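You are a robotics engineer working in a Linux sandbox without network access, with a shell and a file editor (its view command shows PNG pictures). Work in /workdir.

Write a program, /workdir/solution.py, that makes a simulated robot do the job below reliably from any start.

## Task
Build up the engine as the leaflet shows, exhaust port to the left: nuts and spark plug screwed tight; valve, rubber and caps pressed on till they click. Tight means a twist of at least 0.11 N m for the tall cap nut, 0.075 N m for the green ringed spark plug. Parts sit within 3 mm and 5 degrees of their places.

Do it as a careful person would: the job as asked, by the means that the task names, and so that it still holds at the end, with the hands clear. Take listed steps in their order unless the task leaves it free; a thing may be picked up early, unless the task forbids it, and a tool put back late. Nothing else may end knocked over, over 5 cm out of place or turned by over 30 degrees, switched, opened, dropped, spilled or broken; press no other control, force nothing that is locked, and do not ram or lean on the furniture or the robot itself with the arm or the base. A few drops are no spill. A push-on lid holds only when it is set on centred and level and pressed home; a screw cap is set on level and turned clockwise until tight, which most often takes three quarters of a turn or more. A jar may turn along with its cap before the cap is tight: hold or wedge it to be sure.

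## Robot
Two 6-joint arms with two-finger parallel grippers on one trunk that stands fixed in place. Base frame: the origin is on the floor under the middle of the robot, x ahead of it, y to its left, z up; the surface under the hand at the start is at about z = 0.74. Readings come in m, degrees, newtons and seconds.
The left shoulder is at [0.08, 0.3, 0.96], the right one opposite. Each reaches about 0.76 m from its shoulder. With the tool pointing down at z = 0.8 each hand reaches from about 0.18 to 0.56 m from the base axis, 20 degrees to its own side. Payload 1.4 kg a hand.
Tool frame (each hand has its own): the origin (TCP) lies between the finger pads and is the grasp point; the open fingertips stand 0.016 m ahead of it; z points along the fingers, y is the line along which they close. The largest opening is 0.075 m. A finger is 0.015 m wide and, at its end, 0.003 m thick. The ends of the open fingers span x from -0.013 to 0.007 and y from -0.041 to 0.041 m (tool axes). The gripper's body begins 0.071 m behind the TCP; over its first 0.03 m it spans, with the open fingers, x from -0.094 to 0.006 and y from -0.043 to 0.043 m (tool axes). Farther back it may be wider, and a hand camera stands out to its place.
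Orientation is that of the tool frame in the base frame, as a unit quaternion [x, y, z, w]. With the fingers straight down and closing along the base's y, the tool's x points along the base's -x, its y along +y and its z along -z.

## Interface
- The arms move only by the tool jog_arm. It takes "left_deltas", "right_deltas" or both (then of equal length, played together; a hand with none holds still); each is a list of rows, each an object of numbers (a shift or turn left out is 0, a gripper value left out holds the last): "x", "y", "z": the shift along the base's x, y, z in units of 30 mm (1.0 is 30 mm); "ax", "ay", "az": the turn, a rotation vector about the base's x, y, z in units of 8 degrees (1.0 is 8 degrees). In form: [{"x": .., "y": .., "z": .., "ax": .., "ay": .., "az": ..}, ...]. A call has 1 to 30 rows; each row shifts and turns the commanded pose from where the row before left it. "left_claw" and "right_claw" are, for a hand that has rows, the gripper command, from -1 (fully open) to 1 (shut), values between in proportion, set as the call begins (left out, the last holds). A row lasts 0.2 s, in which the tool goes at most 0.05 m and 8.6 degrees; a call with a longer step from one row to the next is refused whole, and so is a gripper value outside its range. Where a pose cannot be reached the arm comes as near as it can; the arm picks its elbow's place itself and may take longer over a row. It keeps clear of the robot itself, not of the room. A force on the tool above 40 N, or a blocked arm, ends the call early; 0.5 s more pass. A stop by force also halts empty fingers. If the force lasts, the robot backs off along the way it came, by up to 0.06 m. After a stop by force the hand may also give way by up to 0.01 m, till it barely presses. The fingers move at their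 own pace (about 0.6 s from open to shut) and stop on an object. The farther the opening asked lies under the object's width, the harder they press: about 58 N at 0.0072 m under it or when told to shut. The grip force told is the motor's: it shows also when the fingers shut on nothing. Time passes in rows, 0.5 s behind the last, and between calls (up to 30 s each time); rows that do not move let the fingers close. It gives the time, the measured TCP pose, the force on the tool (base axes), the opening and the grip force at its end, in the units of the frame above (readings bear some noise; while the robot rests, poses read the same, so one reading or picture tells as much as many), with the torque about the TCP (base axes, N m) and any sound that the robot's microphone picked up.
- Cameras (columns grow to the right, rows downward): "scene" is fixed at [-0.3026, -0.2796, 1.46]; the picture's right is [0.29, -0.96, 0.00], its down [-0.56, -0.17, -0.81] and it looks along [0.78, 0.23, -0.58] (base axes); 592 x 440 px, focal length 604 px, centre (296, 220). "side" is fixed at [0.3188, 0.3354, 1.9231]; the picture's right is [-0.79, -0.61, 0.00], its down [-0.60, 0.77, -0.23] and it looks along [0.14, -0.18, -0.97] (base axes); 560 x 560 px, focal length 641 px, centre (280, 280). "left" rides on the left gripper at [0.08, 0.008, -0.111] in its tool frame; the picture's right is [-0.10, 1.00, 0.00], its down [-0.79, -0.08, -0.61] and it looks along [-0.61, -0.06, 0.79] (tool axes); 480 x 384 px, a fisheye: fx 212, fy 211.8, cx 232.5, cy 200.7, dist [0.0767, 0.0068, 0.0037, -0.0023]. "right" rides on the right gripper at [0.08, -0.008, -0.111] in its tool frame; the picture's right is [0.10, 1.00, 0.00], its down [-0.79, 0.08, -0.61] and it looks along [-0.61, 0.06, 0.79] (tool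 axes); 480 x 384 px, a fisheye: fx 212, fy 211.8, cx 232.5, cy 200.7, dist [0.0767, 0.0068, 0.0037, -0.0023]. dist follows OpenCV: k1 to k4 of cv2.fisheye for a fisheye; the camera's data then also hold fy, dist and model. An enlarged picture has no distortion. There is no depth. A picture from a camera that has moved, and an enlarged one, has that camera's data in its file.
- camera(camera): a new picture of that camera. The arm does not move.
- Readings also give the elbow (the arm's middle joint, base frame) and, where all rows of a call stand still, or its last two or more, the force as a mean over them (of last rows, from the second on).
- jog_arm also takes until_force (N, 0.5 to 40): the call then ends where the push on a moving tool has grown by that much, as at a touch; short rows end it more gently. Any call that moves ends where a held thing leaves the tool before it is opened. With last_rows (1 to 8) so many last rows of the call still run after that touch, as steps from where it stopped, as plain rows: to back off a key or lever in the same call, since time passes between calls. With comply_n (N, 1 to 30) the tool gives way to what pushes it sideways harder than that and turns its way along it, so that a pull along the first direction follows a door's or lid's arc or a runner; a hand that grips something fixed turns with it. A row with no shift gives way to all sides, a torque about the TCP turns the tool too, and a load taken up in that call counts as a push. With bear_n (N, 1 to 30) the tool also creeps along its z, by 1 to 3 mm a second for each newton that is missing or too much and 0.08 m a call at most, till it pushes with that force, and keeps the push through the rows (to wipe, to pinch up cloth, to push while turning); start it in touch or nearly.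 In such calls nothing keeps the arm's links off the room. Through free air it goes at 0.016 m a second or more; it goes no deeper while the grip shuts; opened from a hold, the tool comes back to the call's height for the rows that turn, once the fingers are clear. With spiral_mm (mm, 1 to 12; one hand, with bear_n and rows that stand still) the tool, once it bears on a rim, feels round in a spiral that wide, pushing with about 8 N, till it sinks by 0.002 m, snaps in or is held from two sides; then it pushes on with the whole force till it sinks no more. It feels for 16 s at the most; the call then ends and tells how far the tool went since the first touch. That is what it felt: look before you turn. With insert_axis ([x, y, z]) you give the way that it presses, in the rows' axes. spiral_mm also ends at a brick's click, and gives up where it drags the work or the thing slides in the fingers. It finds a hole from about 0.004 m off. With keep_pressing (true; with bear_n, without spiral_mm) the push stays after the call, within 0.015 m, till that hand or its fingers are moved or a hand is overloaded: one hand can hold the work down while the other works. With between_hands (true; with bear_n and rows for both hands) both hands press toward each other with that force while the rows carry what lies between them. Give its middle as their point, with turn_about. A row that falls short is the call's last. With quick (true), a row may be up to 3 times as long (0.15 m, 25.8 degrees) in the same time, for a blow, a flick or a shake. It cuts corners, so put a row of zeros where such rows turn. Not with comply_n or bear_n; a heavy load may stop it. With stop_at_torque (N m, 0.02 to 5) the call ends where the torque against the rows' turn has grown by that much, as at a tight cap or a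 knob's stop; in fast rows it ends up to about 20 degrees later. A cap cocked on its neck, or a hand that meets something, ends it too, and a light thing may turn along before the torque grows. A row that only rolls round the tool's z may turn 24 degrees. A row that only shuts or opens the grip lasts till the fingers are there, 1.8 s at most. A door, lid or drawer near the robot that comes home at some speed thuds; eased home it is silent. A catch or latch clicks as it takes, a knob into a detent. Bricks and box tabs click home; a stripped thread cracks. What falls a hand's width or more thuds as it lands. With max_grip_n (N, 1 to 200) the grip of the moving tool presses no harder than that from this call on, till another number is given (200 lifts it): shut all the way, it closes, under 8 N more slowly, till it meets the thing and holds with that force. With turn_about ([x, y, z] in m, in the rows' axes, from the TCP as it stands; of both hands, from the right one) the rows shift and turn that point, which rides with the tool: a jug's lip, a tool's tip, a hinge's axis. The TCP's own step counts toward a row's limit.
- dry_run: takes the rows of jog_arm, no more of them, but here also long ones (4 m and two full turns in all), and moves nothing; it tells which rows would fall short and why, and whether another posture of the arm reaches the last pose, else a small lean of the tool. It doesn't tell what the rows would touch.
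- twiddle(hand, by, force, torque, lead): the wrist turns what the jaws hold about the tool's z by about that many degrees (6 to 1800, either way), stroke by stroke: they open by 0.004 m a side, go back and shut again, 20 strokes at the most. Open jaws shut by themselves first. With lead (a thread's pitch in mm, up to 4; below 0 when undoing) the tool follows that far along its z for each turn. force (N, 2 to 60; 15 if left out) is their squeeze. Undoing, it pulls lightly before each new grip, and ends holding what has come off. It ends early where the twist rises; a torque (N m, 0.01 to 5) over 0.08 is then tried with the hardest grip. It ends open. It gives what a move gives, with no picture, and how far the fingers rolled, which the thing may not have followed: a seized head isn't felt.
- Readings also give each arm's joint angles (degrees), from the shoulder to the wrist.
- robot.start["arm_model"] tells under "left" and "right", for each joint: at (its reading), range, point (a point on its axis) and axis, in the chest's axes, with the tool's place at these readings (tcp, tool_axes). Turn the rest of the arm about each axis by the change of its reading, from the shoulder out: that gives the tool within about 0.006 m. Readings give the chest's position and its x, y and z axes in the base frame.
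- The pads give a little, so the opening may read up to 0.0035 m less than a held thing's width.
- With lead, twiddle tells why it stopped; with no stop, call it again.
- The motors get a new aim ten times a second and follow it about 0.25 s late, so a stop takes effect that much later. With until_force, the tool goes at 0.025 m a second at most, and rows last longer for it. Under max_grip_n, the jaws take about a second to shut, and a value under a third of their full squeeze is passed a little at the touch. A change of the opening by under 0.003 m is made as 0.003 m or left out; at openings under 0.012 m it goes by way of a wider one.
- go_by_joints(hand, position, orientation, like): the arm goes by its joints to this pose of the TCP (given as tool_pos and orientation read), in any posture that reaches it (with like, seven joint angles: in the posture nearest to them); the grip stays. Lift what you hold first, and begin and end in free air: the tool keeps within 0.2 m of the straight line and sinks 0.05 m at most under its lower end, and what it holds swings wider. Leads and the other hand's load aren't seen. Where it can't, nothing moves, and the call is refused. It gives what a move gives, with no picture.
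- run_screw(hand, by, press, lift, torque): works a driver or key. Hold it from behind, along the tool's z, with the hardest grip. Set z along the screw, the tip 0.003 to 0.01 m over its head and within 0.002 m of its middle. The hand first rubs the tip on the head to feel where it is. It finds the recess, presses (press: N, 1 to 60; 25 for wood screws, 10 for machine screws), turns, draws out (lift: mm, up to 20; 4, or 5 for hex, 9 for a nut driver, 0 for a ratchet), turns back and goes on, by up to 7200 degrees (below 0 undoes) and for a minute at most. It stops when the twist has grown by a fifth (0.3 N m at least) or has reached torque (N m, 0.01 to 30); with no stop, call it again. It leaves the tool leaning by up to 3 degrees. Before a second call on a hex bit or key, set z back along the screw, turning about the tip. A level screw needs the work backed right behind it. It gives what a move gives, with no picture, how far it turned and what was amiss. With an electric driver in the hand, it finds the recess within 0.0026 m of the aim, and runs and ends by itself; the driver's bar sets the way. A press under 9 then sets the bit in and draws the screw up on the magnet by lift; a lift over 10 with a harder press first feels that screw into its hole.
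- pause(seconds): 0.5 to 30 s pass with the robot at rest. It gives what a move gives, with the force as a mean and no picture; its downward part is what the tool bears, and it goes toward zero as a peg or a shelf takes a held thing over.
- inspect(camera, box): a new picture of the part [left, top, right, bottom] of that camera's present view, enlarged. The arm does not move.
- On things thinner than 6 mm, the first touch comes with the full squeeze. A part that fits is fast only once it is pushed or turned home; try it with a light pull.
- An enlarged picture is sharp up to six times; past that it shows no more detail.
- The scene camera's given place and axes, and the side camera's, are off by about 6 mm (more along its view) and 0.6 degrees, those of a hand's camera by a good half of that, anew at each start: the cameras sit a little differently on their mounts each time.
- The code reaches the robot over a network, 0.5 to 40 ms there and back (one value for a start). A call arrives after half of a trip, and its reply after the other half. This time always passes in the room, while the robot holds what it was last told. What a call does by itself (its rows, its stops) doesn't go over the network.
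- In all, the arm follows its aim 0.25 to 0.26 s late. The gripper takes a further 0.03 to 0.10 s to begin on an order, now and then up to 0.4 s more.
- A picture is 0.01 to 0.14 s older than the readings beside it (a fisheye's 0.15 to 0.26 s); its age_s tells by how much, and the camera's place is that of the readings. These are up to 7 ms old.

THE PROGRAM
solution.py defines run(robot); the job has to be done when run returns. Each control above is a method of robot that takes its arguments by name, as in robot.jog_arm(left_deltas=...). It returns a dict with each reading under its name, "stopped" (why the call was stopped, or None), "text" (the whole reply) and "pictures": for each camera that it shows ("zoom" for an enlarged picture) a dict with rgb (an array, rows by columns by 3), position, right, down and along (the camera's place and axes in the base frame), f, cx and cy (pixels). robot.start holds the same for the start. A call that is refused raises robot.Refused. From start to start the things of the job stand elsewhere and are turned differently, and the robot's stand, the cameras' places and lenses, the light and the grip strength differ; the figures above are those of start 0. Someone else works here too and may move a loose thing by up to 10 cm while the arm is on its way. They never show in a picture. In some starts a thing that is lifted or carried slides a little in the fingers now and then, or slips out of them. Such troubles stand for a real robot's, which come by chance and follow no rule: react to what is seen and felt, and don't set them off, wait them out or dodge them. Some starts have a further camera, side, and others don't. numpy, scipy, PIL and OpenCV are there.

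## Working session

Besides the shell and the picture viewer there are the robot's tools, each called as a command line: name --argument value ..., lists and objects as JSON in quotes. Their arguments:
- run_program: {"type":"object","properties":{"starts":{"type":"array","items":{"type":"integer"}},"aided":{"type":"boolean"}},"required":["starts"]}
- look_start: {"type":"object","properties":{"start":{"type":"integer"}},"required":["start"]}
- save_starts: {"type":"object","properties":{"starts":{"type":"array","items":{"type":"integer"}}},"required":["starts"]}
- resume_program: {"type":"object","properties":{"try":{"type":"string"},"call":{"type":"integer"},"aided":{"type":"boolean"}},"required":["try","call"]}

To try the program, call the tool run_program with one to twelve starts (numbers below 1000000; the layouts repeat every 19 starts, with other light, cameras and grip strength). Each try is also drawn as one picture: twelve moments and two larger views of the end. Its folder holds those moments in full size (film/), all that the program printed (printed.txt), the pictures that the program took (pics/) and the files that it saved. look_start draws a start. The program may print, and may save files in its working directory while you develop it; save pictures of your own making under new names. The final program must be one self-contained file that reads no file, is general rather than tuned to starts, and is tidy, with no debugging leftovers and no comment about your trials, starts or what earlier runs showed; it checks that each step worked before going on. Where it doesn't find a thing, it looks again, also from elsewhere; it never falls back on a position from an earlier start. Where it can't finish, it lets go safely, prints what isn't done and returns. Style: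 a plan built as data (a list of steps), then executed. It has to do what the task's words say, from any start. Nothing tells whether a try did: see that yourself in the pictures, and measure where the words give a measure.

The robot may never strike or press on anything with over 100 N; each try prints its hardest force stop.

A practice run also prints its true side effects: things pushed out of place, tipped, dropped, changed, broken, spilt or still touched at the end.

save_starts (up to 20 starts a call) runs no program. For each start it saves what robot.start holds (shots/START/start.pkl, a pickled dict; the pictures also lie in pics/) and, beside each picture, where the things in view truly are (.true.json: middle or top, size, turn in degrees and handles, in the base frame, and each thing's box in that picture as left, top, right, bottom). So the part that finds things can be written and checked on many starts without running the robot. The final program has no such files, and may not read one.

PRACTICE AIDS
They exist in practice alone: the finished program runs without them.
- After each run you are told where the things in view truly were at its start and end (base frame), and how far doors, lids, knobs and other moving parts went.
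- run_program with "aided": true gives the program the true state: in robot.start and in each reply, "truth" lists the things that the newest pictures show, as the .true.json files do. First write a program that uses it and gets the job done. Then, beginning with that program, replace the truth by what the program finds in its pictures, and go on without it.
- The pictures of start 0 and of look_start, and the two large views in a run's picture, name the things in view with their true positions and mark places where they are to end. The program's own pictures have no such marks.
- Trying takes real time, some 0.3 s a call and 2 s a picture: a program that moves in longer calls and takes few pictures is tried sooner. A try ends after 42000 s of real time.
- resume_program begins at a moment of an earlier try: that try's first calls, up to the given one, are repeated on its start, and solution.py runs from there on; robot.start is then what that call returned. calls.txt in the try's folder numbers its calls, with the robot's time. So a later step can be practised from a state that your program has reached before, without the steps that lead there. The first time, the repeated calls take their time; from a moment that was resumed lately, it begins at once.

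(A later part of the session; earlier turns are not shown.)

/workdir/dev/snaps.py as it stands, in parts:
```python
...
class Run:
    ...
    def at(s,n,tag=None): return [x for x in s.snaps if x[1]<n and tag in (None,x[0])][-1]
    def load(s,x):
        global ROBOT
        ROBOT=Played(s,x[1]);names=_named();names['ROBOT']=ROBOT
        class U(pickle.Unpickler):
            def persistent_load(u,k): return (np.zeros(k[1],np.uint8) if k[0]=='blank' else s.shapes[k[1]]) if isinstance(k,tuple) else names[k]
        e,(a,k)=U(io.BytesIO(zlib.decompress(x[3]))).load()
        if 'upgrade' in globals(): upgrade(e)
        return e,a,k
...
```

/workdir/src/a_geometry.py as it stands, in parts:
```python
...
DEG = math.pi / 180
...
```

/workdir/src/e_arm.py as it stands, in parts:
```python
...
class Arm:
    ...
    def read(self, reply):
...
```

View /tmp/a.png

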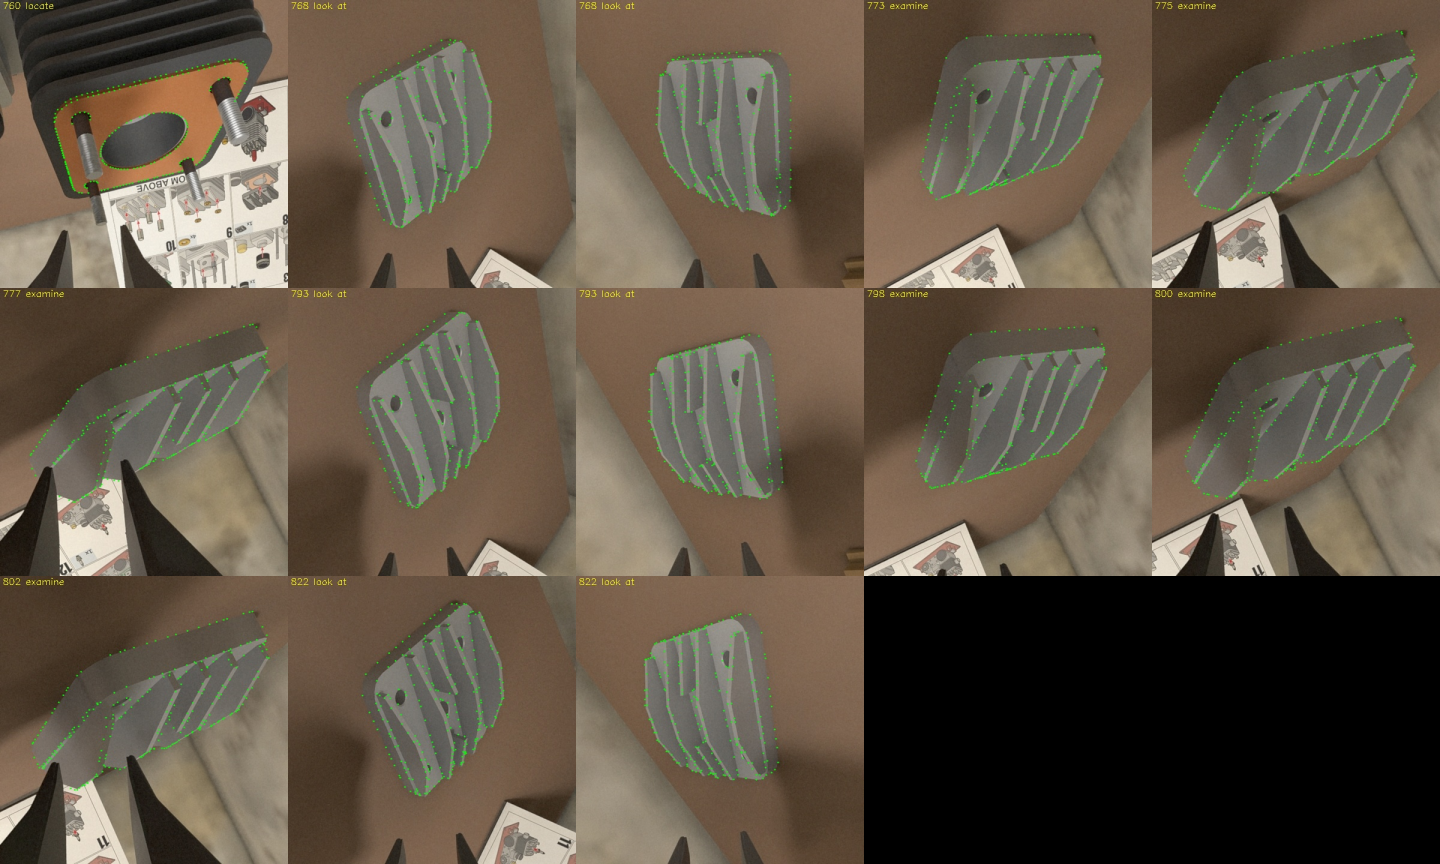

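```bash
cd /workdir/runs; cat ../dev/seg.sh; awk '$1>=777 && $1<=786 || $1>=802 && $1<=815' 076_start98/log.txt | cut -c1-220; sed -n '778,786p;803,814p' 076_start98/replies.txt | cut -c1-250; grep -H -A12 "drag plan" 076_start*/log.txt 075_start*/log.txt | grep -E "drag plan|grip" | sed 's/.log.txt//' | cut -c1-170; grep -H -E "^[0-9]+ (grip .* of 3.00|drag |dragged)" 076_start*/log.txt 075_start*/log.txt | sed 's/.log.txt//' | cut -c1-150
```

```text
seg () 
{ 
    awk -v a=$2 -v b=$3 '{n=$1+0; if($1=="CK")n=$3; if(n>0)c=n} c>=a&&c<=b' ${RUN:-069}_start$1/log.txt | grep -v "step\|settle" | cut -c1-170
}
777 examine head 0.87 [ 0.97  0.36 -0.39  0.07  0.1   0.02]
778 settle [ -5.38   1.78 -12.18  -0.02   0.37  -0.03]
779    step left [ 0.    0.    1.61  0.   -0.61  0.  ] share [ nan  nan 0.42  nan 0.75  nan] boost [1.7  1.15 1.15 1.15 1.15 1.15] friction [ 0.    0.    1.12  0.   -0.83  0.  ]
779 settle [-2.93 -0.01 -6.15 -0.12  0.11 -0.17]
780    step left [0.   0.   0.83 0.   0.   0.  ] share [ nan  nan 0.74  nan  nan  nan] boost [1.7  1.15 1.15 1.15 1.15 1.15] friction [0.   0.   1.12 0.   0.   0.  ]
780 settle [-1.81 -0.53 -4.05 -0.12  0.04 -0.19]
781    step left [0.   0.   0.54 0.   0.   0.  ] share [ nan  nan 2.38  nan  nan  nan] boost [1.7  1.15 1.15 1.15 1.15 1.15] friction [0.   0.   1.12 0.   0.   0.  ]
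781 settle [-0.47 -1.13 -2.93 -0.14 -0.01 -0.18]
782    step left [-0.59  0.    0.    0.54 -2.11  0.  ] share [0.77  nan  nan 0.42 0.81  nan] boost [1.7  1.15 1.15 1.15 1.15 1.15] friction [-0.23  0.    0.    1.1  -0.83  0.  ]
782 settle [ 0.33 -0.55 -0.79 -0.51 -0.14 -0.49]
783    step left [ 0.    0.    0.    0.    0.   -0.48] share [ nan  nan  nan  nan  nan 0.49] boost [1.7  1.15 1.15 1.15 1.15 1.15] friction [ 0.    0.    0.    0.    0.   -0.86]
783 settle [ 0.07 -0.38 -0.49 -0.46 -0.18 -0.54]
784 grip 0.00 of 3.00 0.00 [ 3.95  0.3   7.39  1.2  -0.61  1.61]
802 examine head 0.88 [ 1.62  0.46 -0.13  0.06  0.03 -0.06]
803 settle [ -1.82   0.55 -11.64   0.01   0.13  -0.02]
804    step left [ 0.    0.    2.57 -2.38  0.    0.62] share [ nan  nan 0.62 0.93  nan 1.11] boost [1.7  1.15 1.15 1.15 1.15 1.15] friction [ 0.    0.    1.09 -1.1   0.    0.86]
804 settle [ 1.03  0.51  6.63 -0.16  0.04  0.15]
805    step left [ 0.    0.   -1.62  1.8   0.    0.49] share [ nan  nan 2.73 1.23  nan 0.62] boost [1.7  1.15 1.15 1.15 1.15 1.15] friction [ 0.    0.   -1.09  1.1   0.    0.86]
805 settle [-1.35  0.11  6.57 -0.24  0.09  0.2 ]
806    step left [ 0.    0.   -2.15  3.06  0.    0.  ] share [ nan  nan 2.56 1.49  nan  nan] boost [1.7  1.15 0.99 1.15 1.15 1.15] friction [ 0.    0.   -1.09  1.1   0.    0.  ]
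806 settle [ -8.06   0.68 -26.56  -0.22   0.59   0.21]
807    step left [ 0.    0.    4.22 -1.69  0.    0.  ] share [ nan  nan 0.24 0.31  nan  nan] boost [1.7  1.15 1.15 1.15 1.15 1.15] friction [ 0.   0.   1.1 -1.1  0.   0. ]
807 settle [ 4.14 -0.22 17.46 -0.29 -0.67  0.22]
808    step left [ 0.    0.   -3.44  2.64  0.    0.  ] share [  nan   nan -0.    0.17   nan   nan] boost [1.7  1.15 1.15 1.15 1.15 1.15] friction [ 0.    0.   -1.09  1.09  0.    0.  ]
808 settle [ -9.31   0.5  -36.36  -0.27   0.78   0.24]
809    step left [ 0.    0.    6.13 -3.19  0.    0.  ] share [ nan  nan 1.63 1.9   nan  nan] boost [1.7  1.15 1.15 1.15 1.15 1.15] friction [ 0.    0.    1.1  -1.11  0.    0.  ]
809 settle [ -1.79  -0.17 -14.48  -0.2    0.39   0.31]
810    step left [ 0.    0.    3.48 -3.77  0.   -0.57] share [ nan  nan 1.69 1.51  nan 2.01] boost [1.7  1.15 0.99 0.99 1.15 1.15] friction [ 0.    0.    1.09 -1.1   0.   -0.86]
810 settle [ 0.21 -1.45 -6.49  0.46  0.7   0.4 ]
811    step left [ 0.    0.    2.18 -3.29  0.   -1.77] share [ nan  nan 1.38 1.18  nan 1.13] boost [1.7  1.15 0.85 0.85 1.15 0.99] friction [ 0.    0.    1.09 -1.1   0.   -0.86]
811 settle [ 3.87 -2.69  9.56  1.09  0.59  0.07]
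812    step left [-0.73  0.   -2.45  2.61 -1.98  1.22] share [0.26  nan 1.04 0.44 0.31 0.69] boost [1.7  1.15 1.15 1.15 1.15 1.15] friction [-0.23  0.   -1.08  1.11 -0.84  0.86]
813 grip 0.00 of 3.00 4.10 [ -0.86   1.49 -13.75  -1.31  -2.03  -0.25]
778 jog_arm {'left_deltas': 5} stopped=None | t: 942.5 / left joints allow a turn about the tool's z of: [70.0, -10.0]
779 jog_arm {'left_deltas': 3} stopped=None | t: 943.6 / left joints allow a turn about the tool's z of: [70.0, -10.0]
780 jog_arm {'left_deltas': 3} stopped=None | t: 944.8 / left joints allow a turn about the tool's z of: [70.0, -10.0]
781 jog_arm {'left_deltas': 3} stopped=None | t: 945.9 / left joints allow a turn about the tool's z of: [70.0, -10.0]
782 jog_arm {'left_deltas': 3} stopped=None | t: 947.0 / left joints allow a turn about the tool's z of: [70.0, -10.0]
783 jog_arm {'left_deltas': 3} stopped=None | t: 948.1 / left joints allow a turn about the tool's z of: [70.0, -10.0]
784 jog_arm {'left_deltas': 7, 'left_claw': 1.0, 'max_grip_n': 20} stopped=stopped in row 2 (left hand): the held thing left the tool; the commanded pose is now the measured one | t: 950.5 / left joints allow a turn about the tool's z of: [70.0, -10.
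785 jog_arm {'left_deltas': 4, 'left_claw': 0.33333333333333337, 'max_grip_n': 200} stopped=None | t: 952.0 / left joints allow a turn about the tool's z of: [70.0, -10.0]
786 jog_arm {'left_deltas': 7} stopped=None | t: 954.0 / left joints allow a turn about the tool's z of: [70.0, -50.0]
803 jog_arm {'left_deltas': 5} stopped=None | t: 977.9 / left joints allow a turn about the tool's z of: [70.0, 0.0]
804 jog_arm {'left_deltas': 3} stopped=None | t: 979.0 / left joints allow a turn about the tool's z of: [70.0, -10.0]
805 jog_arm {'left_deltas': 3} stopped=None | t: 980.1 / left joints allow a turn about the tool's z of: [70.0, 0.0]
806 jog_arm {'left_deltas': 3} stopped=None | t: 981.3 / left joints allow a turn about the tool's z of: [70.0, 0.0]
807 jog_arm {'left_deltas': 3} stopped=None | t: 982.4 / left joints allow a turn about the tool's z of: [70.0, 0.0]
808 jog_arm {'left_deltas': 3} stopped=None | t: 983.5 / left joints allow a turn about the tool's z of: [70.0, 0.0]
809 jog_arm {'left_deltas': 4} stopped=None | t: 984.9 / left joints allow a turn about the tool's z of: [70.0, -10.0]
810 jog_arm {'left_deltas': 3} stopped=None | t: 986.1 / left joints allow a turn about the tool's z of: [70.0, -20.0]
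811 jog_arm {'left_deltas': 3} stopped=None | t: 987.2 / left joints allow a turn about the tool's z of: [70.0, -30.0]
812 jog_arm {'left_deltas': 3} stopped=None | t: 988.4 / left joints allow a turn about the tool's z of: [70.0, -20.0]
813 jog_arm {'left_deltas': 7, 'left_claw': 1.0, 'max_grip_n': 20} stopped=None | t: 991.5 / left joints allow a turn about the tool's z of: [70.0, -20.0]
814 jog_arm {'left_deltas': 4, 'left_claw': 0.33333333333333337, 'max_grip_n': 200} stopped=None | t: 993.0 / left joints allow a turn about the tool's z of: [70.0, -20.0]
076_start102:751 drag plan [('left', 'hold 93 lean 52', 'skew 29', 25, [-0.31, 0.01, 0.01], 1.0)]
076_start102-764 grip 2.70 of 3.00 22.70 [ 0.07  2.91  1.91 -0.44  1.89 -1.41]
076_start76:631 drag plan [('left', 'hold 94 lean 52', 'skew 16', 25, [-0.43, 0.01, 0.01], 1.0)]
076_start76:663 drag plan [('left', 'hold 94 lean 51', 'skew 0', 17, [-0.35, -0.02, -0.0], 1.0)]
076_start76-676 grip 2.70 of 3.00 18.30 [ 0.36  0.46  0.21 -0.68  0.    0.35]
076_start80:766 drag plan [('left', 'hold 93 lean 48', 'skew 0', 17, [-0.32, -0.01, 0.0], 1.0)]
076_start80-779 grip 2.90 of 3.00 24.20 [ 0.72 -0.2   0.54  0.4   0.16 -0.42]
076_start81:850 drag plan [('left', 'hold 119 lean 54', 'skew 10', 25, [-0.31, 0.0, -0.0], 1.0)]
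076_start82:813 drag plan [('left', 'hold 83 lean 54', 'skew 7', 25, [-0.33, 0.04, 0.0], 1.0)]
076_start82-824 grip 2.80 of 3.00 24.10 [-0.1  -0.67  1.93  0.03 -0.    0.01]
076_start82:836 drag plan [('left', 'hold 92 lean 45', 'skew 0', 17, [-0.33, -0.02, -0.0], 1.0)]
076_start82-848 grip 2.80 of 3.00 23.90 [ 1.1  -0.62  0.69  0.18 -0.34  0.23]
076_start91:676 drag plan [('left', 'hold 93 lean 52', 'skew 29', 25, [-0.36, 0.03, 0.01], 1.0)]
076_start91-690 grip 2.60 of 3.00 20.20 [ 0.82  2.57  2.71 -0.99 -0.09  1.28]
076_start98:768 drag plan [('left', 'hold 57 lean 57', 'skew 35', 25, [-0.44, -0.01, 0.02], 0.9)]
076_start98:793 drag plan [('left', 'hold 57 lean 57', 'skew 35', 25, [-0.45, -0.01, 0.02], 0.9)]
076_start98:822 drag plan []
076_start98:828 drag plan []
076_start98:834 drag plan []
076_start98:840 drag plan []
075_start79:929 drag plan [('left', 'hold 57 lean 57', 'skew 35', 25, [-0.44, -0.02, 0.02], 0.9)]
075_start79:955 drag plan [('left', 'hold 57 lean 57', 'skew 35', 25, [-0.45, -0.01, 0.02], 0.9)]
075_start83:777 drag plan [('left', 'hold 93 lean 52', 'skew 29', 25, [-0.31, 0.01, 0.01], 1.0)]
075_start83-791 grip 3.60 of 3.00 19.90 [-0.15 -1.48  1.02 -0.63  1.19 -1.34]
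075_start87:739 drag plan [('left', 'hold 48 lean 57', 'skew 21', 17, [-0.42, 0.02, 0.0], 1.0)]
075_start87:767 drag plan [('left', 'hold 107 lean 54', 'skew 28', 25, [-0.44, 0.02, 0.02], 0.9)]
075_start87-780 grip 0.00 of 3.00 42.40 [ 3.55 -5.65  5.86 -2.03 -1.05 -0.17]
075_start87:789 drag plan [('left', 'hold 107 lean 58', 'skew 25', 25, [-0.45, 0.03, 0.02], 0.9)]
075_start87:821 drag plan [('left', 'hold 95 lean 54', 'skew 0', 17, [-0.31, 0.02, 0.0], 1.0)]
075_start87:852 drag plan [('left', 'hold 93 lean 48', 'skew 0', 17, [-0.29, 0.02, 0.0], 1.0)]
075_start87-866 grip 2.90 of 3.00 23.20 [-0.45  0.51 -0.48 -0.48  0.32 -0.19]
075_start90:802 drag plan [('left', 'hold 81 lean 50', 'skew 14', 25, [-0.36, 0.03, 0.01], 1.0)]
075_start93:763 drag plan [('left', 'hold 117 lean 50', 'skew 14', 25, [-0.4, -0.01, 0.01], 1.0)]
076_start102:751 drag plan [('left', 'hold 93 lean 52', 'skew 29', 25, [-0.31, 0.01, 0.01], 1.0)]
076_start102:764 grip 2.70 of 3.00 22.70 [ 0.07  2.91  1.91 -0.44  1.89 -1.41]
076_start102:765 drag [-0.98  0.17  0.  ] [-68.86  12.22   0.     0.    -0.   -70.  ] 26
076_start102:766 dragged 2.70 [-0.57 -0.23 -0.49  1.04 -0.02  0.17]
076_start76:631 drag plan [('left', 'hold 94 lean 52', 'skew 16', 25, [-0.43, 0.01, 0.01], 1.0)]
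076_start76:651 grip 2.70 of 3.00 26.50 [ 1.19  1.81  0.5   0.65 -1.72 -0.73]
076_start76:652 drag [-0.87 -0.5   0.  ] [-77.95 -45.01   0.    -0.     0.    10.  ] 18
076_start76:653 dragged 2.70 [0.44 3.96 0.61 0.57 0.13 0.02]
076_start76:663 drag plan [('left', 'hold 94 lean 51', 'skew 0', 17, [-0.35, -0.02, -0.0], 1.0)]
076_start76:676 grip 2.70 of 3.00 18.30 [ 0.36  0.46  0.21 -0.68  0.    0.35]
076_start76:677 drag [-0.77 -0.64  0.  ] [-114.91  -96.36    0.      0.      0.    -50.  ] 18
076_start76:678 dragged 2.70 [ 1.88  3.78 -0.26  0.67 -0.54  0.75]
076_start80:766 drag plan [('left', 'hold 93 lean 48', 'skew 0', 17, [-0.32, -0.01, 0.0], 1.0)]
076_start80:779 grip 2.90 of 3.00 24.20 [ 0.72 -0.2   0.54  0.4   0.16 -0.42]
076_start80:780 drag [-0.87 -0.5   0.  ] [-112.55  -64.99    0.      0.      0.    -10.  ] 18
076_start80:781 dragged 2.90 [ 3.52  4.11 -0.19 -0.23 -0.13  1.32]
076_start81:850 drag plan [('left', 'hold 119 lean 54', 'skew 10', 25, [-0.31, 0.0, -0.0], 1.0)]
076_start81:865 grip 2.60 of 3.00 24.40 [0.47 1.08 2.15 0.06 0.78 1.41]
076_start81:866 drag [-0.87 -0.5   0.  ] [-129.9  -75.     0.     0.     0.     0. ] 25
076_start81:867 dragged 2.60 [ 3.19  7.28 -2.52  0.08  0.1   1.9 ]
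076_start82:813 drag plan [('left', 'hold 83 lean 54', 'skew 7', 25, [-0.33, 0.04, 0.0], 1.0)]
076_start82:824 grip 2.80 of 3.00 24.10 [-0.1  -0.67  1.93  0.03 -0.    0.01]
076_start82:825 drag [-0.77  0.64  0.  ] [-53.79  45.01   0.    -0.    -0.    30.  ] 12
076_start82:826 dragged 2.80 [ 2.97 -2.59  0.64 -1.24 -0.64 -0.52]
076_start82:836 drag plan [('left', 'hold 92 lean 45', 'skew 0', 17, [-0.33, -0.02, -0.0], 1.0)]
076_start82:848 grip 2.80 of 3.00 23.90 [ 1.1  -0.62  0.69  0.18 -0.34  0.23]
076_start82:849 drag [-0.87 -0.5   0.  ] [-112.55  -64.99    0.      0.      0.    -20.  ] 18
076_start82:850 dragged 2.90 [ 2.36  5.17 -0.73 -0.12 -0.09  1.11]
076_start91:676 drag plan [('left', 'hold 93 lean 52', 'skew 29', 25, [-0.36, 0.03, 0.01], 1.0)]
076_start91:690 grip 2.60 of 3.00 20.20 [ 0.82  2.57  2.71 -0.99 -0.09  1.28]
076_start91:691 drag [-0.5  -0.87  0.  ] [ -85.   -147.21    0.      0.      0.    -60.  ] 24
076_start91:692 dragged 2.90 [ 2.07  4.56  0.93  1.4  -0.65  0.18]
076_start98:768 drag plan [('left', 'hold 57 lean 57', 'skew 35', 25, [-0.44, -0.01, 0.02], 0.9)]
076_start98:784 grip 0.00 of 3.00 0.00 [ 3.95  0.3   7.39  1.2  -0.61  1.61]
076_start98:793 drag plan [('left', 'hold 57 lean 57', 'skew 35', 25, [-0.45, -0.01, 0.02], 0.9)]
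076_start98:813 grip 0.00 of 3.00 4.10 [ -0.86   1.49 -13.75  -1.31  -2.03  -0.25]
076_start98:822 drag plan []
076_start98:828 drag plan []
076_start98:834 drag plan []
076_start98:840 drag plan []
075_start79:929 drag plan [('left', 'hold 57 lean 57', 'skew 35', 25, [-0.44, -0.02, 0.02], 0.9)]
075_start79:946 grip 0.00 of 3.00 19.00 [ 4.65  2.24 11.59  0.34  0.29  0.24]
075_start79:955 drag plan [('left', 'hold 57 lean 57', 'skew 35', 25, [-0.45, -0.01, 0.02], 0.9)]
075_start79:975 grip 8.10 of 3.00 18.30 [ 1.35  1.46 -3.38 -2.   -0.71 -0.64]
075_start79:976 drag [-0.77 -0.64  0.  ] [-160.89 -135.01    0.     -0.      0.     10.  ] 31
075_start79:978 dragged 2.70 [ 5.07  1.7   5.19 -0.79 -1.08  0.35]
075_start83:777 drag plan [('left', 'hold 93 lean 52', 'skew 29', 25, [-0.31, 0.01, 0.01], 1.0)]
075_start83:791 grip 3.60 of 3.00 19.90 [-0.15 -1.48  1.02 -0.63  1.19 -1.34]
075_start83:792 drag [-0.77  0.64  0.  ] [-69.25  57.61   0.    -0.    -0.   -30.  ] 18
075_start87:739 drag plan [('left', 'hold 48 lean 57', 'skew 21', 17, [-0.42, 0.02, 0.0], 1.0)]
075_start87:758 grip 0.00 of 3.00 0.30 [ 2.96 -0.45  6.73 -0.24 -0.43 -0.63]
075_start87:767 drag plan [('left', 'hold 107 lean 54', 'skew 28', 25, [-0.44, 0.02, 0.02], 0.9)]
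075_start87:780 grip 0.00 of 3.00 42.40 [ 3.55 -5.65  5.86 -2.03 -1.05 -0.17]
075_start87:789 drag plan [('left', 'hold 107 lean 58', 'skew 25', 25, [-0.45, 0.03, 0.02], 0.9)]
075_start87:809 grip 2.50 of 3.00 54.50 [ 1.88  1.51 -0.3   0.31 -0.77  0.58]
075_start87:810 drag [-0.77 -0.64  0.  ] [-114.91  -96.42    0.      0.      0.      0.  ] 24
075_start87:811 dragged 2.90 [ 3.65  4.49  1.96  0.7  -0.13  0.3 ]
075_start87:821 drag plan [('left', 'hold 95 lean 54', 'skew 0', 17, [-0.31, 0.02, 0.0], 1.0)]
075_start87:840 grip 2.70 of 3.00 22.90 [-0.69  0.42 -0.55  1.08 -0.9   0.91]
075_start87:841 drag [-0.64 -0.77  0.  ] [-19.28 -22.94   0.     0.     0.   -10.  ] 6
075_start87:842 dragged 2.70 [ 2.05  5.14  0.71 -0.09 -0.24  1.03]
075_start87:852 drag plan [('left', 'hold 93 lean 48', 'skew 0', 17, [-0.29, 0.02, 0.0], 1.0)]
075_start87:866 grip 2.90 of 3.00 23.20 [-0.45  0.51 -0.48 -0.48  0.32 -0.19]
075_start87:867 drag [-0.87 -0.5   0.  ] [-95.24 -54.88   0.    -0.     0.   -40.  ] 18
075_start87:868 dragged 2.90 [-0.13  0.11 -0.51  0.29 -0.25  0.57]
075_start90:802 drag plan [('left', 'hold 81 lean 50', 'skew 14', 25, [-0.36, 0.03, 0.01], 1.0)]
075_start90:822 grip 2.70 of 3.00 23.60 [ 1.63 -1.    3.21 -0.83  0.11  1.43]
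075_start90:823 drag [-0.94 -0.34  0.  ] [-159.74  -58.15    0.      0.     -0.     20.  ] 25
075_start90:824 dragged 2.90 [ 4.88 -0.9   0.89 -0.92 -0.07  0.22]
075_start93:763 drag plan [('left', 'hold 117 lean 50', 'skew 14', 25, [-0.4, -0.01, 0.01], 1.0)]
075_start93:780 grip 2.80 of 3.00 20.10 [ 0.62  0.66 -0.18  2.28 -0.9   1.04]
075_start93:781 drag [-0.64 -0.77  0.  ] [-147.81 -176.05    0.      0.      0.    -70.  ] 24
075_start93:782 dragged 3.00 [ 2.51  4.82  0.77  1.59 -0.94  0.45]
```

```bash
cd /workdir; cat src/d_linkage.py; cat > /tmp/t5.py <<'E'
import os;os.chdir('/workdir/dev')
exec(open('snaps.py').read())
R=Run('076_start98');e,a,k=R.load(R.at(800));L=e.arms[0].linkage
print(L.limits/DEG,L.foot)
for n in list(range(776,786))+list(range(801,815)):
    k,r=R.replies[n]
    if k=='jog_arm': print(n,r['left_joint angles'],np.array(r['left_tool_pos'])*1000)
E
python3 /tmp/t5.py; grep -n "^FINGER" -A2 src/b_shapes.py | head -20
```

```text
# ---------------------------------------------------------------- an arm's joints

JOINTS = [0, 1, 3, 4, 5, 6]
DOWN = np.diag([-1.0, 1.0, -1.0])
MASSES = np.array([0, 1.47, 0.98, 0.47, 0.4, 0.9])
OFFSET, SAG, PLAY, BASE, MOUNT = (slice(k, k + 6) for k in range(0, 30, 6))
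USUAL_ERRORS = np.r_[np.zeros(6), np.array([0, 0.04, 0.1, 0.25, 0.4, 0]) * DEG,
                     np.array([-0.16, -0.06, -0.05, -0.1, -0.15, -0.1]) * DEG, np.zeros(12)]
ERROR_SPREAD = np.r_[np.array([0.5, 0.6, 0.6, 2.5, 1.8, 2.5, 0.01, 0.05, 0.1, 0.25, 0.3, 0.1]) * DEG,
                     np.full(6, 0.1 * DEG), 8 * MM, 4 * MM, 2 * MM, 0.7 * DEG, 1.2 * DEG, 0.01 * DEG,
                     np.full(3, 0.4 * MM), np.full(3, 0.15 * DEG)]


def turns(axis, angles):
    """The matrices that turn about one of the three axes."""
    R = np.zeros(np.shape(angles) + (3, 3))
    i, j = (axis + 1) % 3, (axis + 2) % 3
    R[..., axis, axis] = 1
    R[..., i, i] = R[..., j, j] = np.cos(angles)
    R[..., j, i] = np.sin(angles)
    R[..., i, j] = -R[..., j, i]
    return R


class Linkage:
    """The geometry of one arm, and the errors of its joint readings as learnt from pictures."""

    def __init__(self, start, side):
        model = start["arm_model"][side]
        rest = np.radians(model["at"])[JOINTS]
        points, axes = np.array(model["point"])[JOINTS], unit(np.array(model["axis"])[JOINTS])
        wrist = points[4] + axes[4] * np.dot(points[5] - points[4], axes[4])
        steps = np.diff(np.vstack([points[:4], wrist]), axis=0)
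        self.bars = (steps[:, 2] + 1j * (steps @ np.cross(axes[1], Z))) * np.exp(-1j * np.r_[0, np.cumsum(rest[1:4])])
        self.foot = points[0] + start["chest position"]
        self.tip = np.array(model["tool_axes"]) @ (model["tcp"] - wrist)
        self.limits = np.radians(model["range"])[JOINTS]
        self.limits[0] = -100 * DEG, 100 * DEG
        self.errors, self.spread = USUAL_ERRORS.copy(), np.diag(ERROR_SPREAD ** 2)
        own = self.solve(pose(np.add(model["tcp"], start["chest position"]), np.array(model["tool_axes"]).T))[0]
        self.signs = np.sign(np.sum(self.links(own)[1] * axes, 1))
        self.zeros = np.round((own - self.signs * rest) / math.pi) * math.pi

    def angles(self, told, position):
        """The joint angles from their rounded readings, refined by the tool's position."""
        q = self.zeros + self.signs * np.radians(told)[JOINTS]
        points, axes, T = self.links(q)
        J = np.cross(axes, T[:3, 3] - points).T
        return q + J.T @ np.linalg.solve(J @ J.T + 0.1 ** 2 * np.eye(3), position - T[:3, 3])

    def links(self, angles):
        """For joint angles (one set or many): a point on each axis, the axes, and the tool's pose."""
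        pitch = np.cumsum(angles[..., 1:4], -1)
        flat = self.bars[0] + np.cumsum(self.bars[1:] * np.exp(1j * pitch), -1)
        flat = np.concatenate([0 * flat[..., :1], 0 * flat[..., :1] + self.bars[0], flat, flat[..., -1:]], -1)
        plane = turns(2, angles[..., 0])
        points = self.foot + flat.imag[..., None] * plane[..., None, :, 0] + flat.real[..., None] * Z
        fork = plane @ turns(1, pitch[..., 2] - math.pi)
        T = np.zeros(angles.shape[:-1] + (4, 4))
        T[..., :3, :3] = fork @ turns(0, math.pi / 2 - angles[..., 4]) @ DOWN @ turns(2, angles[..., 5])
        T[..., :3, 3], T[..., 3, 3] = points[..., 5, :] + T[..., :3, :3] @ self.tip, 1
        across = plane[..., 1]
        return points, np.stack([plane[..., 2], across, across, across, -fork[..., 0], T[..., :3, 2]], -2), T

    def solve(self, T):
        """The joint angles for tool poses, and by what angle they keep clear of their limits."""
        wrist = T[..., :3, 3] - T[..., :3, :3] @ self.tip - self.foot
        swivel = np.arctan2(wrist[..., 1], wrist[..., 0])
        R = turns(2, -swivel) @ T[..., :3, :3]
        pitch = np.arctan2(-R[..., 0, 2], -R[..., 2, 2]) + math.pi
        rest = wrist[..., 2] + 1j * np.hypot(wrist[..., 0], wrist[..., 1]) - self.bars[0]
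        rest = rest - self.bars[3] * np.exp(1j * pitch)
        upper, fore = np.abs(self.bars[1:3])
        cosine = (np.abs(rest) ** 2 - upper ** 2 - fore ** 2) / (2 * upper * fore)
        bend = np.arccos(np.clip(cosine, -1, 1))
        elbow = bend - np.angle(self.bars[2] / self.bars[1])
        shoulder = np.angle(rest / (self.bars[1] + self.bars[2] * np.exp(1j * elbow)))
        angles = np.stack([swivel, shoulder, elbow, wrap(pitch - shoulder - elbow),
                           np.arccos(np.clip(R[..., 1, 2], -1, 1)), np.arctan2(R[..., 1, 0], R[..., 1, 1])], -1)
        room = np.minimum(angles - self.limits[:, 0], self.limits[:, 1] - angles).min(-1)
        spare = upper + fore - np.abs(rest)
        return angles, np.minimum(room, (spare - 4.5 * MM) * DEG / (1.3 * MM))

    def weight(self, angles):
        """The torque of the arm's weight about each joint."""
        points, axes, T = self.links(angles)
        ends = np.concatenate([points[..., 1:, :], (T @ [-0.04, 0, -0.04, 1])[..., None, :3]], -2)
        outer = np.cumsum(MASSES[::-1])[::-1, None]
        moments = np.cumsum((MASSES[:, None] * (points + ends) / 2)[..., ::-1, :], -2)[..., ::-1, :] - outer * points
        return 9.8 * (axes[..., 1] * moments[..., 0] - axes[..., 0] * moments[..., 1])

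    def base(self):
        return shifted(about(self.foot, rot(self.errors[BASE][3:])), self.errors[BASE][:3])

    def slip(self, q, slack=0.0):
        """True joint angles less their readings; slack (-1 to 1) is where each motor stands within its play."""
        return self.errors[OFFSET] + self.errors[SAG] * self.weight(q) + self.errors[PLAY] * slack

    def true(self, q, slack=0.0):
        """The links where they truly are at the given readings."""
        points, axes, T = self.links(q + self.slip(q, slack))
        base = self.base()
        return apply(base, points), axes @ base[:3, :3].T, base @ T

    def readings(self, T):
        """The readings at which the tool truly has these poses, and the room left to the limits."""
        angles, room = self.solve(inv(self.base()) @ T)
        q = angles - self.slip(angles - self.errors[OFFSET])
        return q, np.minimum(room, np.minimum(q - self.limits[:, 0], self.limits[:, 1] - q).min(-1))

    def jacobian(self, q, point=None):
        points, axes, T = self.true(q)
        return np.c_[np.cross(axes, (T[:3, 3] if point is None else point) - points), axes].T

    def influence(self, q, slack):
        """The tool's true pose, and how each error nudges it."""
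        T = self.true(q, slack)[2]
        back = np.kron(np.eye(2), T[:3, :3].T)
        J = back @ self.jacobian(q)
        base = np.eye(6)
        base[:3, 3:] = np.cross(np.eye(3), T[:3, 3] - self.foot).T
        return T, np.hstack([J, J * self.weight(q), J * slack, back @ base, np.eye(6)])


def calibrate(sightings, engine, engine_free):
    """Fit the arms' errors, and the engine's place, to hand poses that were seen relative to the engine."""
    linkages = list(dict.fromkeys(s[0] for s in sightings))
    size = len(ERROR_SPREAD)
    sigma = np.r_[np.array([0.05, 0.05, 0.2]) * (1 if engine_free else 1e-7), np.tile(ERROR_SPREAD, len(linkages))]
    roughness = np.diag(np.r_[np.full(3, 0.5 * MM), np.full(3, 0.1 * DEG)] ** 2)
    for round_number in range(4):
        total = np.diag(sigma ** -2.0)
        push = total @ np.concatenate([np.zeros(3)] + [USUAL_ERRORS - k.errors for k in linkages])
        for linkage, q, slack, seen, spread in sightings:
            T, influence = linkage.influence(q, slack)
            J = np.zeros((6, len(sigma)))
            first = 3 + size * linkages.index(linkage)
            J[:, first:first + size] = influence
            J[:3, :3] = -T[:3, :3].T @ np.c_[X, Y, np.cross(Z, T[:3, 3] - engine.T[:3, 3])]
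            J[3:, 2] = -T[2, :3]
            error = between(nudge(T, linkage.errors[MOUNT]), engine.T @ seen)
            weight = np.linalg.inv(spread + roughness)
            if round_number:
                weight /= 1 + error @ weight @ error / 30
            total += J.T @ weight @ J
            push += J.T @ weight @ error
        spread = np.linalg.inv(total * np.outer(sigma, sigma)) * np.outer(sigma, sigma)
        step = spread @ push
        engine.T = pose(engine.T[:3, 3] + [step[0], step[1], 0], rot(Z * step[2]) @ engine.T[:3, :3])
        for k, linkage in enumerate(linkages):
            own = slice(3 + size * k, 3 + size * (k + 1))
            linkage.errors, linkage.spread = linkage.errors + step[own], spread[own, own]


[[-100.  100.]
 [ -88.  118.]
 [   2.  175.]
 [ -88.   88.]
 [   2.  178.]
 [-118.  118.]] [0.06 0.3  0.92]
776 [0.7, 78.6, 0.0, 40.2, 13.1, 66.2, -47.1] [740.  254.  764.7]
778 [0.4, 83.8, 0.0, 30.3, 15.8, 65.9, -47.3] [754.3 256.7 766.8]
779 [0.4, 83.9, 0.0, 31.0, 15.8, 66.8, -47.3] [751.9 259.8 760.7]
780 [0.3, 83.7, 0.0, 31.6, 15.6, 66.8, -47.3] [750.8 260.3 758.6]
781 [0.3, 83.2, 0.0, 32.8, 15.0, 66.8, -47.4] [749.4 260.9 757.6]
782 [1.0, 83.1, 0.0, 33.1, 15.3, 68.5, -47.4] [748.3 257.  755.6]
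783 [1.0, 83.4, 0.0, 32.6, 15.6, 68.5, -46.9] [748.4 256.7 755.1]
784 [1.0, 83.3, 0.0, 31.9, 15.1, 68.5, -46.8] [752.9 257.  762.6]
785 [0.9, 82.8, 0.0, 32.8, 14.6, 68.4, -46.8] [752.4 257.2 762.8]
801 [2.4, 81.3, 0.0, 34.6, 13.5, 73.1, -41.3] [752.2 249.9 768.2]
803 [1.8, 85.8, 0.0, 26.3, 16.5, 72.6, -41.8] [760.3 255.9 766.6]
804 [1.8, 86.9, 0.0, 27.9, 14.2, 72.5, -42.5] [757.2 255.9 748.2]
805 [1.8, 89.0, 0.0, 23.5, 16.5, 72.5, -42.8] [759.7 256.3 748.9]
806 [1.8, 88.5, 0.0, 18.0, 21.0, 72.5, -42.8] [766.8 255.8 781.9]
807 [1.8, 91.6, 0.0, 19.0, 20.4, 72.5, -42.9] [754.1 256.6 739.1]
808 [1.8, 87.1, 0.0, 18.9, 21.0, 72.5, -43.0] [768.1 256.  791.7]
809 [1.7, 84.4, 0.0, 28.9, 14.9, 72.1, -43.0] [760.3 256.6 769.6]
810 [1.4, 82.9, 0.0, 34.8, 9.2, 70.8, -41.6] [758.5 255.5 761.1]
811 [1.1, 83.4, 0.0, 37.9, 5.3, 70.3, -39.6] [754.9 256.7 744.7]
812 [1.3, 84.6, 0.0, 35.3, 6.5, 70.9, -40.7] [758.2 256.7 745.1]
813 [1.6, 85.3, 0.0, 34.7, 6.8, 71.7, -41.2] [757.7 255.7 740.4]
814 [1.4, 84.9, 0.0, 35.2, 5.2, 72.9, -41.5] [762.2 262.2 745.7]
209:FINGER = np.array([(16, -5.5, -0.1, 2.8), (-10.8, -29.7, 0.7, 7.5), (-28, -45.5, 1.8, 14.7), (-40, -62, 2.6, 19.7),
210-                   (-46, -77, 3.0, 22.2), (-50, -96, 3.0, 24), (-59, -96, 3.0, 25)])
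211:FINGER_EDGE = 5.5
212-
213-
--
253:FINGER_BALLS = finger_balls()
254-PALM_BALLS = np.array([(x, y, -74, 14) for x in (-84, -64, -44, -24, -4) for y in (-32, -11, 11, 32)]
255-                      + [(-43.5, 0, z, 32) for z in (-100, -125, -150, -175)] + [(-80, 0, -95, 18)]
--
257:FINGERS, PALM, CAMERA = {side: finger_shape(side) for side in (1, -1)}, palm_shape(), camera_shape()
258-
259-
```

```bash
cd /workdir; wc src/*.py
```

```text
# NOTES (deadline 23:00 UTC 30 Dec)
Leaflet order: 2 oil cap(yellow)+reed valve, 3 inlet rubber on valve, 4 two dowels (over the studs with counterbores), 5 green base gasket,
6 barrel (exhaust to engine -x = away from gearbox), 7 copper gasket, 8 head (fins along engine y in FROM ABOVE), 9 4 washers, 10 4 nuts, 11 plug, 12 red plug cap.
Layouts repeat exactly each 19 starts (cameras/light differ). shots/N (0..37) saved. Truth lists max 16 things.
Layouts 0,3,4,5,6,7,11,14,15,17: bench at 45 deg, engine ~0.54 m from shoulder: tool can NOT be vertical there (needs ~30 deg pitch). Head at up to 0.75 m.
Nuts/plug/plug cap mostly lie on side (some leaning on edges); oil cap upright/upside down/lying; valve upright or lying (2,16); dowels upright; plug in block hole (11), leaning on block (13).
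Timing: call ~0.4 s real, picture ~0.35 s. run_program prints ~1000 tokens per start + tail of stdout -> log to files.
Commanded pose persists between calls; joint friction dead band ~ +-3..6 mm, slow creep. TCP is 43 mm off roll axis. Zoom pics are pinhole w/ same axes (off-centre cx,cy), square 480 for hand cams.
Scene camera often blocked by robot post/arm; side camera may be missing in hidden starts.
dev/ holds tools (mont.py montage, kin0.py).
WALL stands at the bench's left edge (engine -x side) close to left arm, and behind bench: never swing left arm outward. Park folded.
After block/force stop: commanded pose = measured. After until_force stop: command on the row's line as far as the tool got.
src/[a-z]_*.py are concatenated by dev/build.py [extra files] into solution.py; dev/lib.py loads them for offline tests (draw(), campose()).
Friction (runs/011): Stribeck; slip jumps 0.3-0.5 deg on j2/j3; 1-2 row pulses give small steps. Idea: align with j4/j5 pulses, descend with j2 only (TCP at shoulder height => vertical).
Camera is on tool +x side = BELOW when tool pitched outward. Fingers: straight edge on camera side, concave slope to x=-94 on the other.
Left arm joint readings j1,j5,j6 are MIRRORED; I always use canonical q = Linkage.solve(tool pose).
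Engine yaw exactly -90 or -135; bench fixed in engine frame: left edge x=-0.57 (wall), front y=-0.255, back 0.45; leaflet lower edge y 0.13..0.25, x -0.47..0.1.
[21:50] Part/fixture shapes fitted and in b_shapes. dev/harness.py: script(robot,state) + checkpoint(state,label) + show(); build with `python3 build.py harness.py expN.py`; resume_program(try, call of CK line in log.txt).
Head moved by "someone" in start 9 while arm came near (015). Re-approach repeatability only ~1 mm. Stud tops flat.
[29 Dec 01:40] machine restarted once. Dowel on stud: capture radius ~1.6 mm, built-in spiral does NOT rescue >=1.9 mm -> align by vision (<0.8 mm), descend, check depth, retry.
dev/lay9.py: hard-coded layout 9 + plan() helper for physics tests. src/h_skills.py: take / line_up / insert.
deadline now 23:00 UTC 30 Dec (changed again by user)
[29 Dec] tracked command was 2.5 mm off (start offset/drift) -> anchor at start, after stops (both arms). Elbow 1.4 mm/deg when stretched. FT cannot give the lead. dev/snaps.py: Run('058').load/redo; harness SNAP=(run,n)
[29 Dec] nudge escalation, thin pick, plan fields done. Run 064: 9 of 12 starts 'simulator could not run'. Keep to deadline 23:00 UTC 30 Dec
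[29 Dec 09:00] sandbox RAM 4 GB: survey peak cut 450->230 MB (12 parallel runs died). Fixed blind line_up (own camera cover). Gaskets: no skew, stopovers on rack. arm-arm margin 22 mm.
dev/t62.py (bash par.sh t62.py; ONLY=head) = offline feasibility; dev/vs.py RUN 612-638 cols scale = overlay sheet in /tmp/a.png. Resuming a resumed try diverged once (063).
[29 Dec 10:00] gearbox model refitted (false edges caused mis-lock); line_up takes wide+close; shake when stuck; watcher search unlimited; dev main continues past failed steps. ~1.2 s real per call, starts run in parallel
[29 Dec 13:10] run 066 analysis: watcher arm creeps 3 mm (must re-read both arms); dowel tilt mirror ambiguity; strokes drift 0.4 mm each till fingers miss. dev/scr.py RUN = screw digest; . dev/seg.sh; seg START a b (066 log segment). A 12-start batch = 3 h.
[29 Dec 14:00] upside-down oil cap: let go tipped at 108 deg. screw code verified (068). Batch 069 = starts 20-37
[29 Dec] batch 069: 21,28,30,37 whole job OK (first successes); 22 nut flagged but seated
## ctx 11 (29 Dec 17:00-)
- barrel corner holds (work well), washer holds centred, Part.rested, trunk model = visual one (160, 865), retry with the load kept at another spin, rake with rolls.
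- start numbers used: 0-18, 20-25, 27, 28, 30, 33, 34, 36-39, 41-44, 46, 49, 50, 52-56, 58, 61, 62, 71, 72, 74
## ctx 12 (Tue 20:50 UTC)
- added: slow travel in narrow places, arrival cost, look_at rounds + tumbled poses, oil cap rest 62, real run(); bak/src_075 = batch 075
## ctx 13 (Tue 23:00 UTC)
- 075: 11/12 OK; 78 failed: left home inside wall keep-out -> find_home. Added net click count, stroke cut short when forced aside, rake variation. Batch 076 = 76,77,97,80,81,82,91,92,98,102,103,105
- 076: 9/12 OK; 92 nut 5 mm high, 98 head out of reach, 105 barrel port wrong by 90 (silent!)
- port: votes with background model (dev/port5.py tests), unsure -> put aside and look again
   279   1289  10409 src/a_geometry.py
   259   1194   8733 src/b_shapes.py
   320   2032  16054 src/c_vision.py
   154   1139   8542 src/d_linkage.py
   543   3416  28600 src/e_arm.py
   183   1059   9272 src/f_start.py
   544   4205  30652 src/g_parts.py
   281   2080  16651 src/gr_finder.py
   187   1155  10182 src/gs_survey.py
   539   3415  29188 src/h_skills.py
    24    282   1598 src/i_plan.py
   344   1933  17059 src/j_job.py
  3657  23199 186940 total
```

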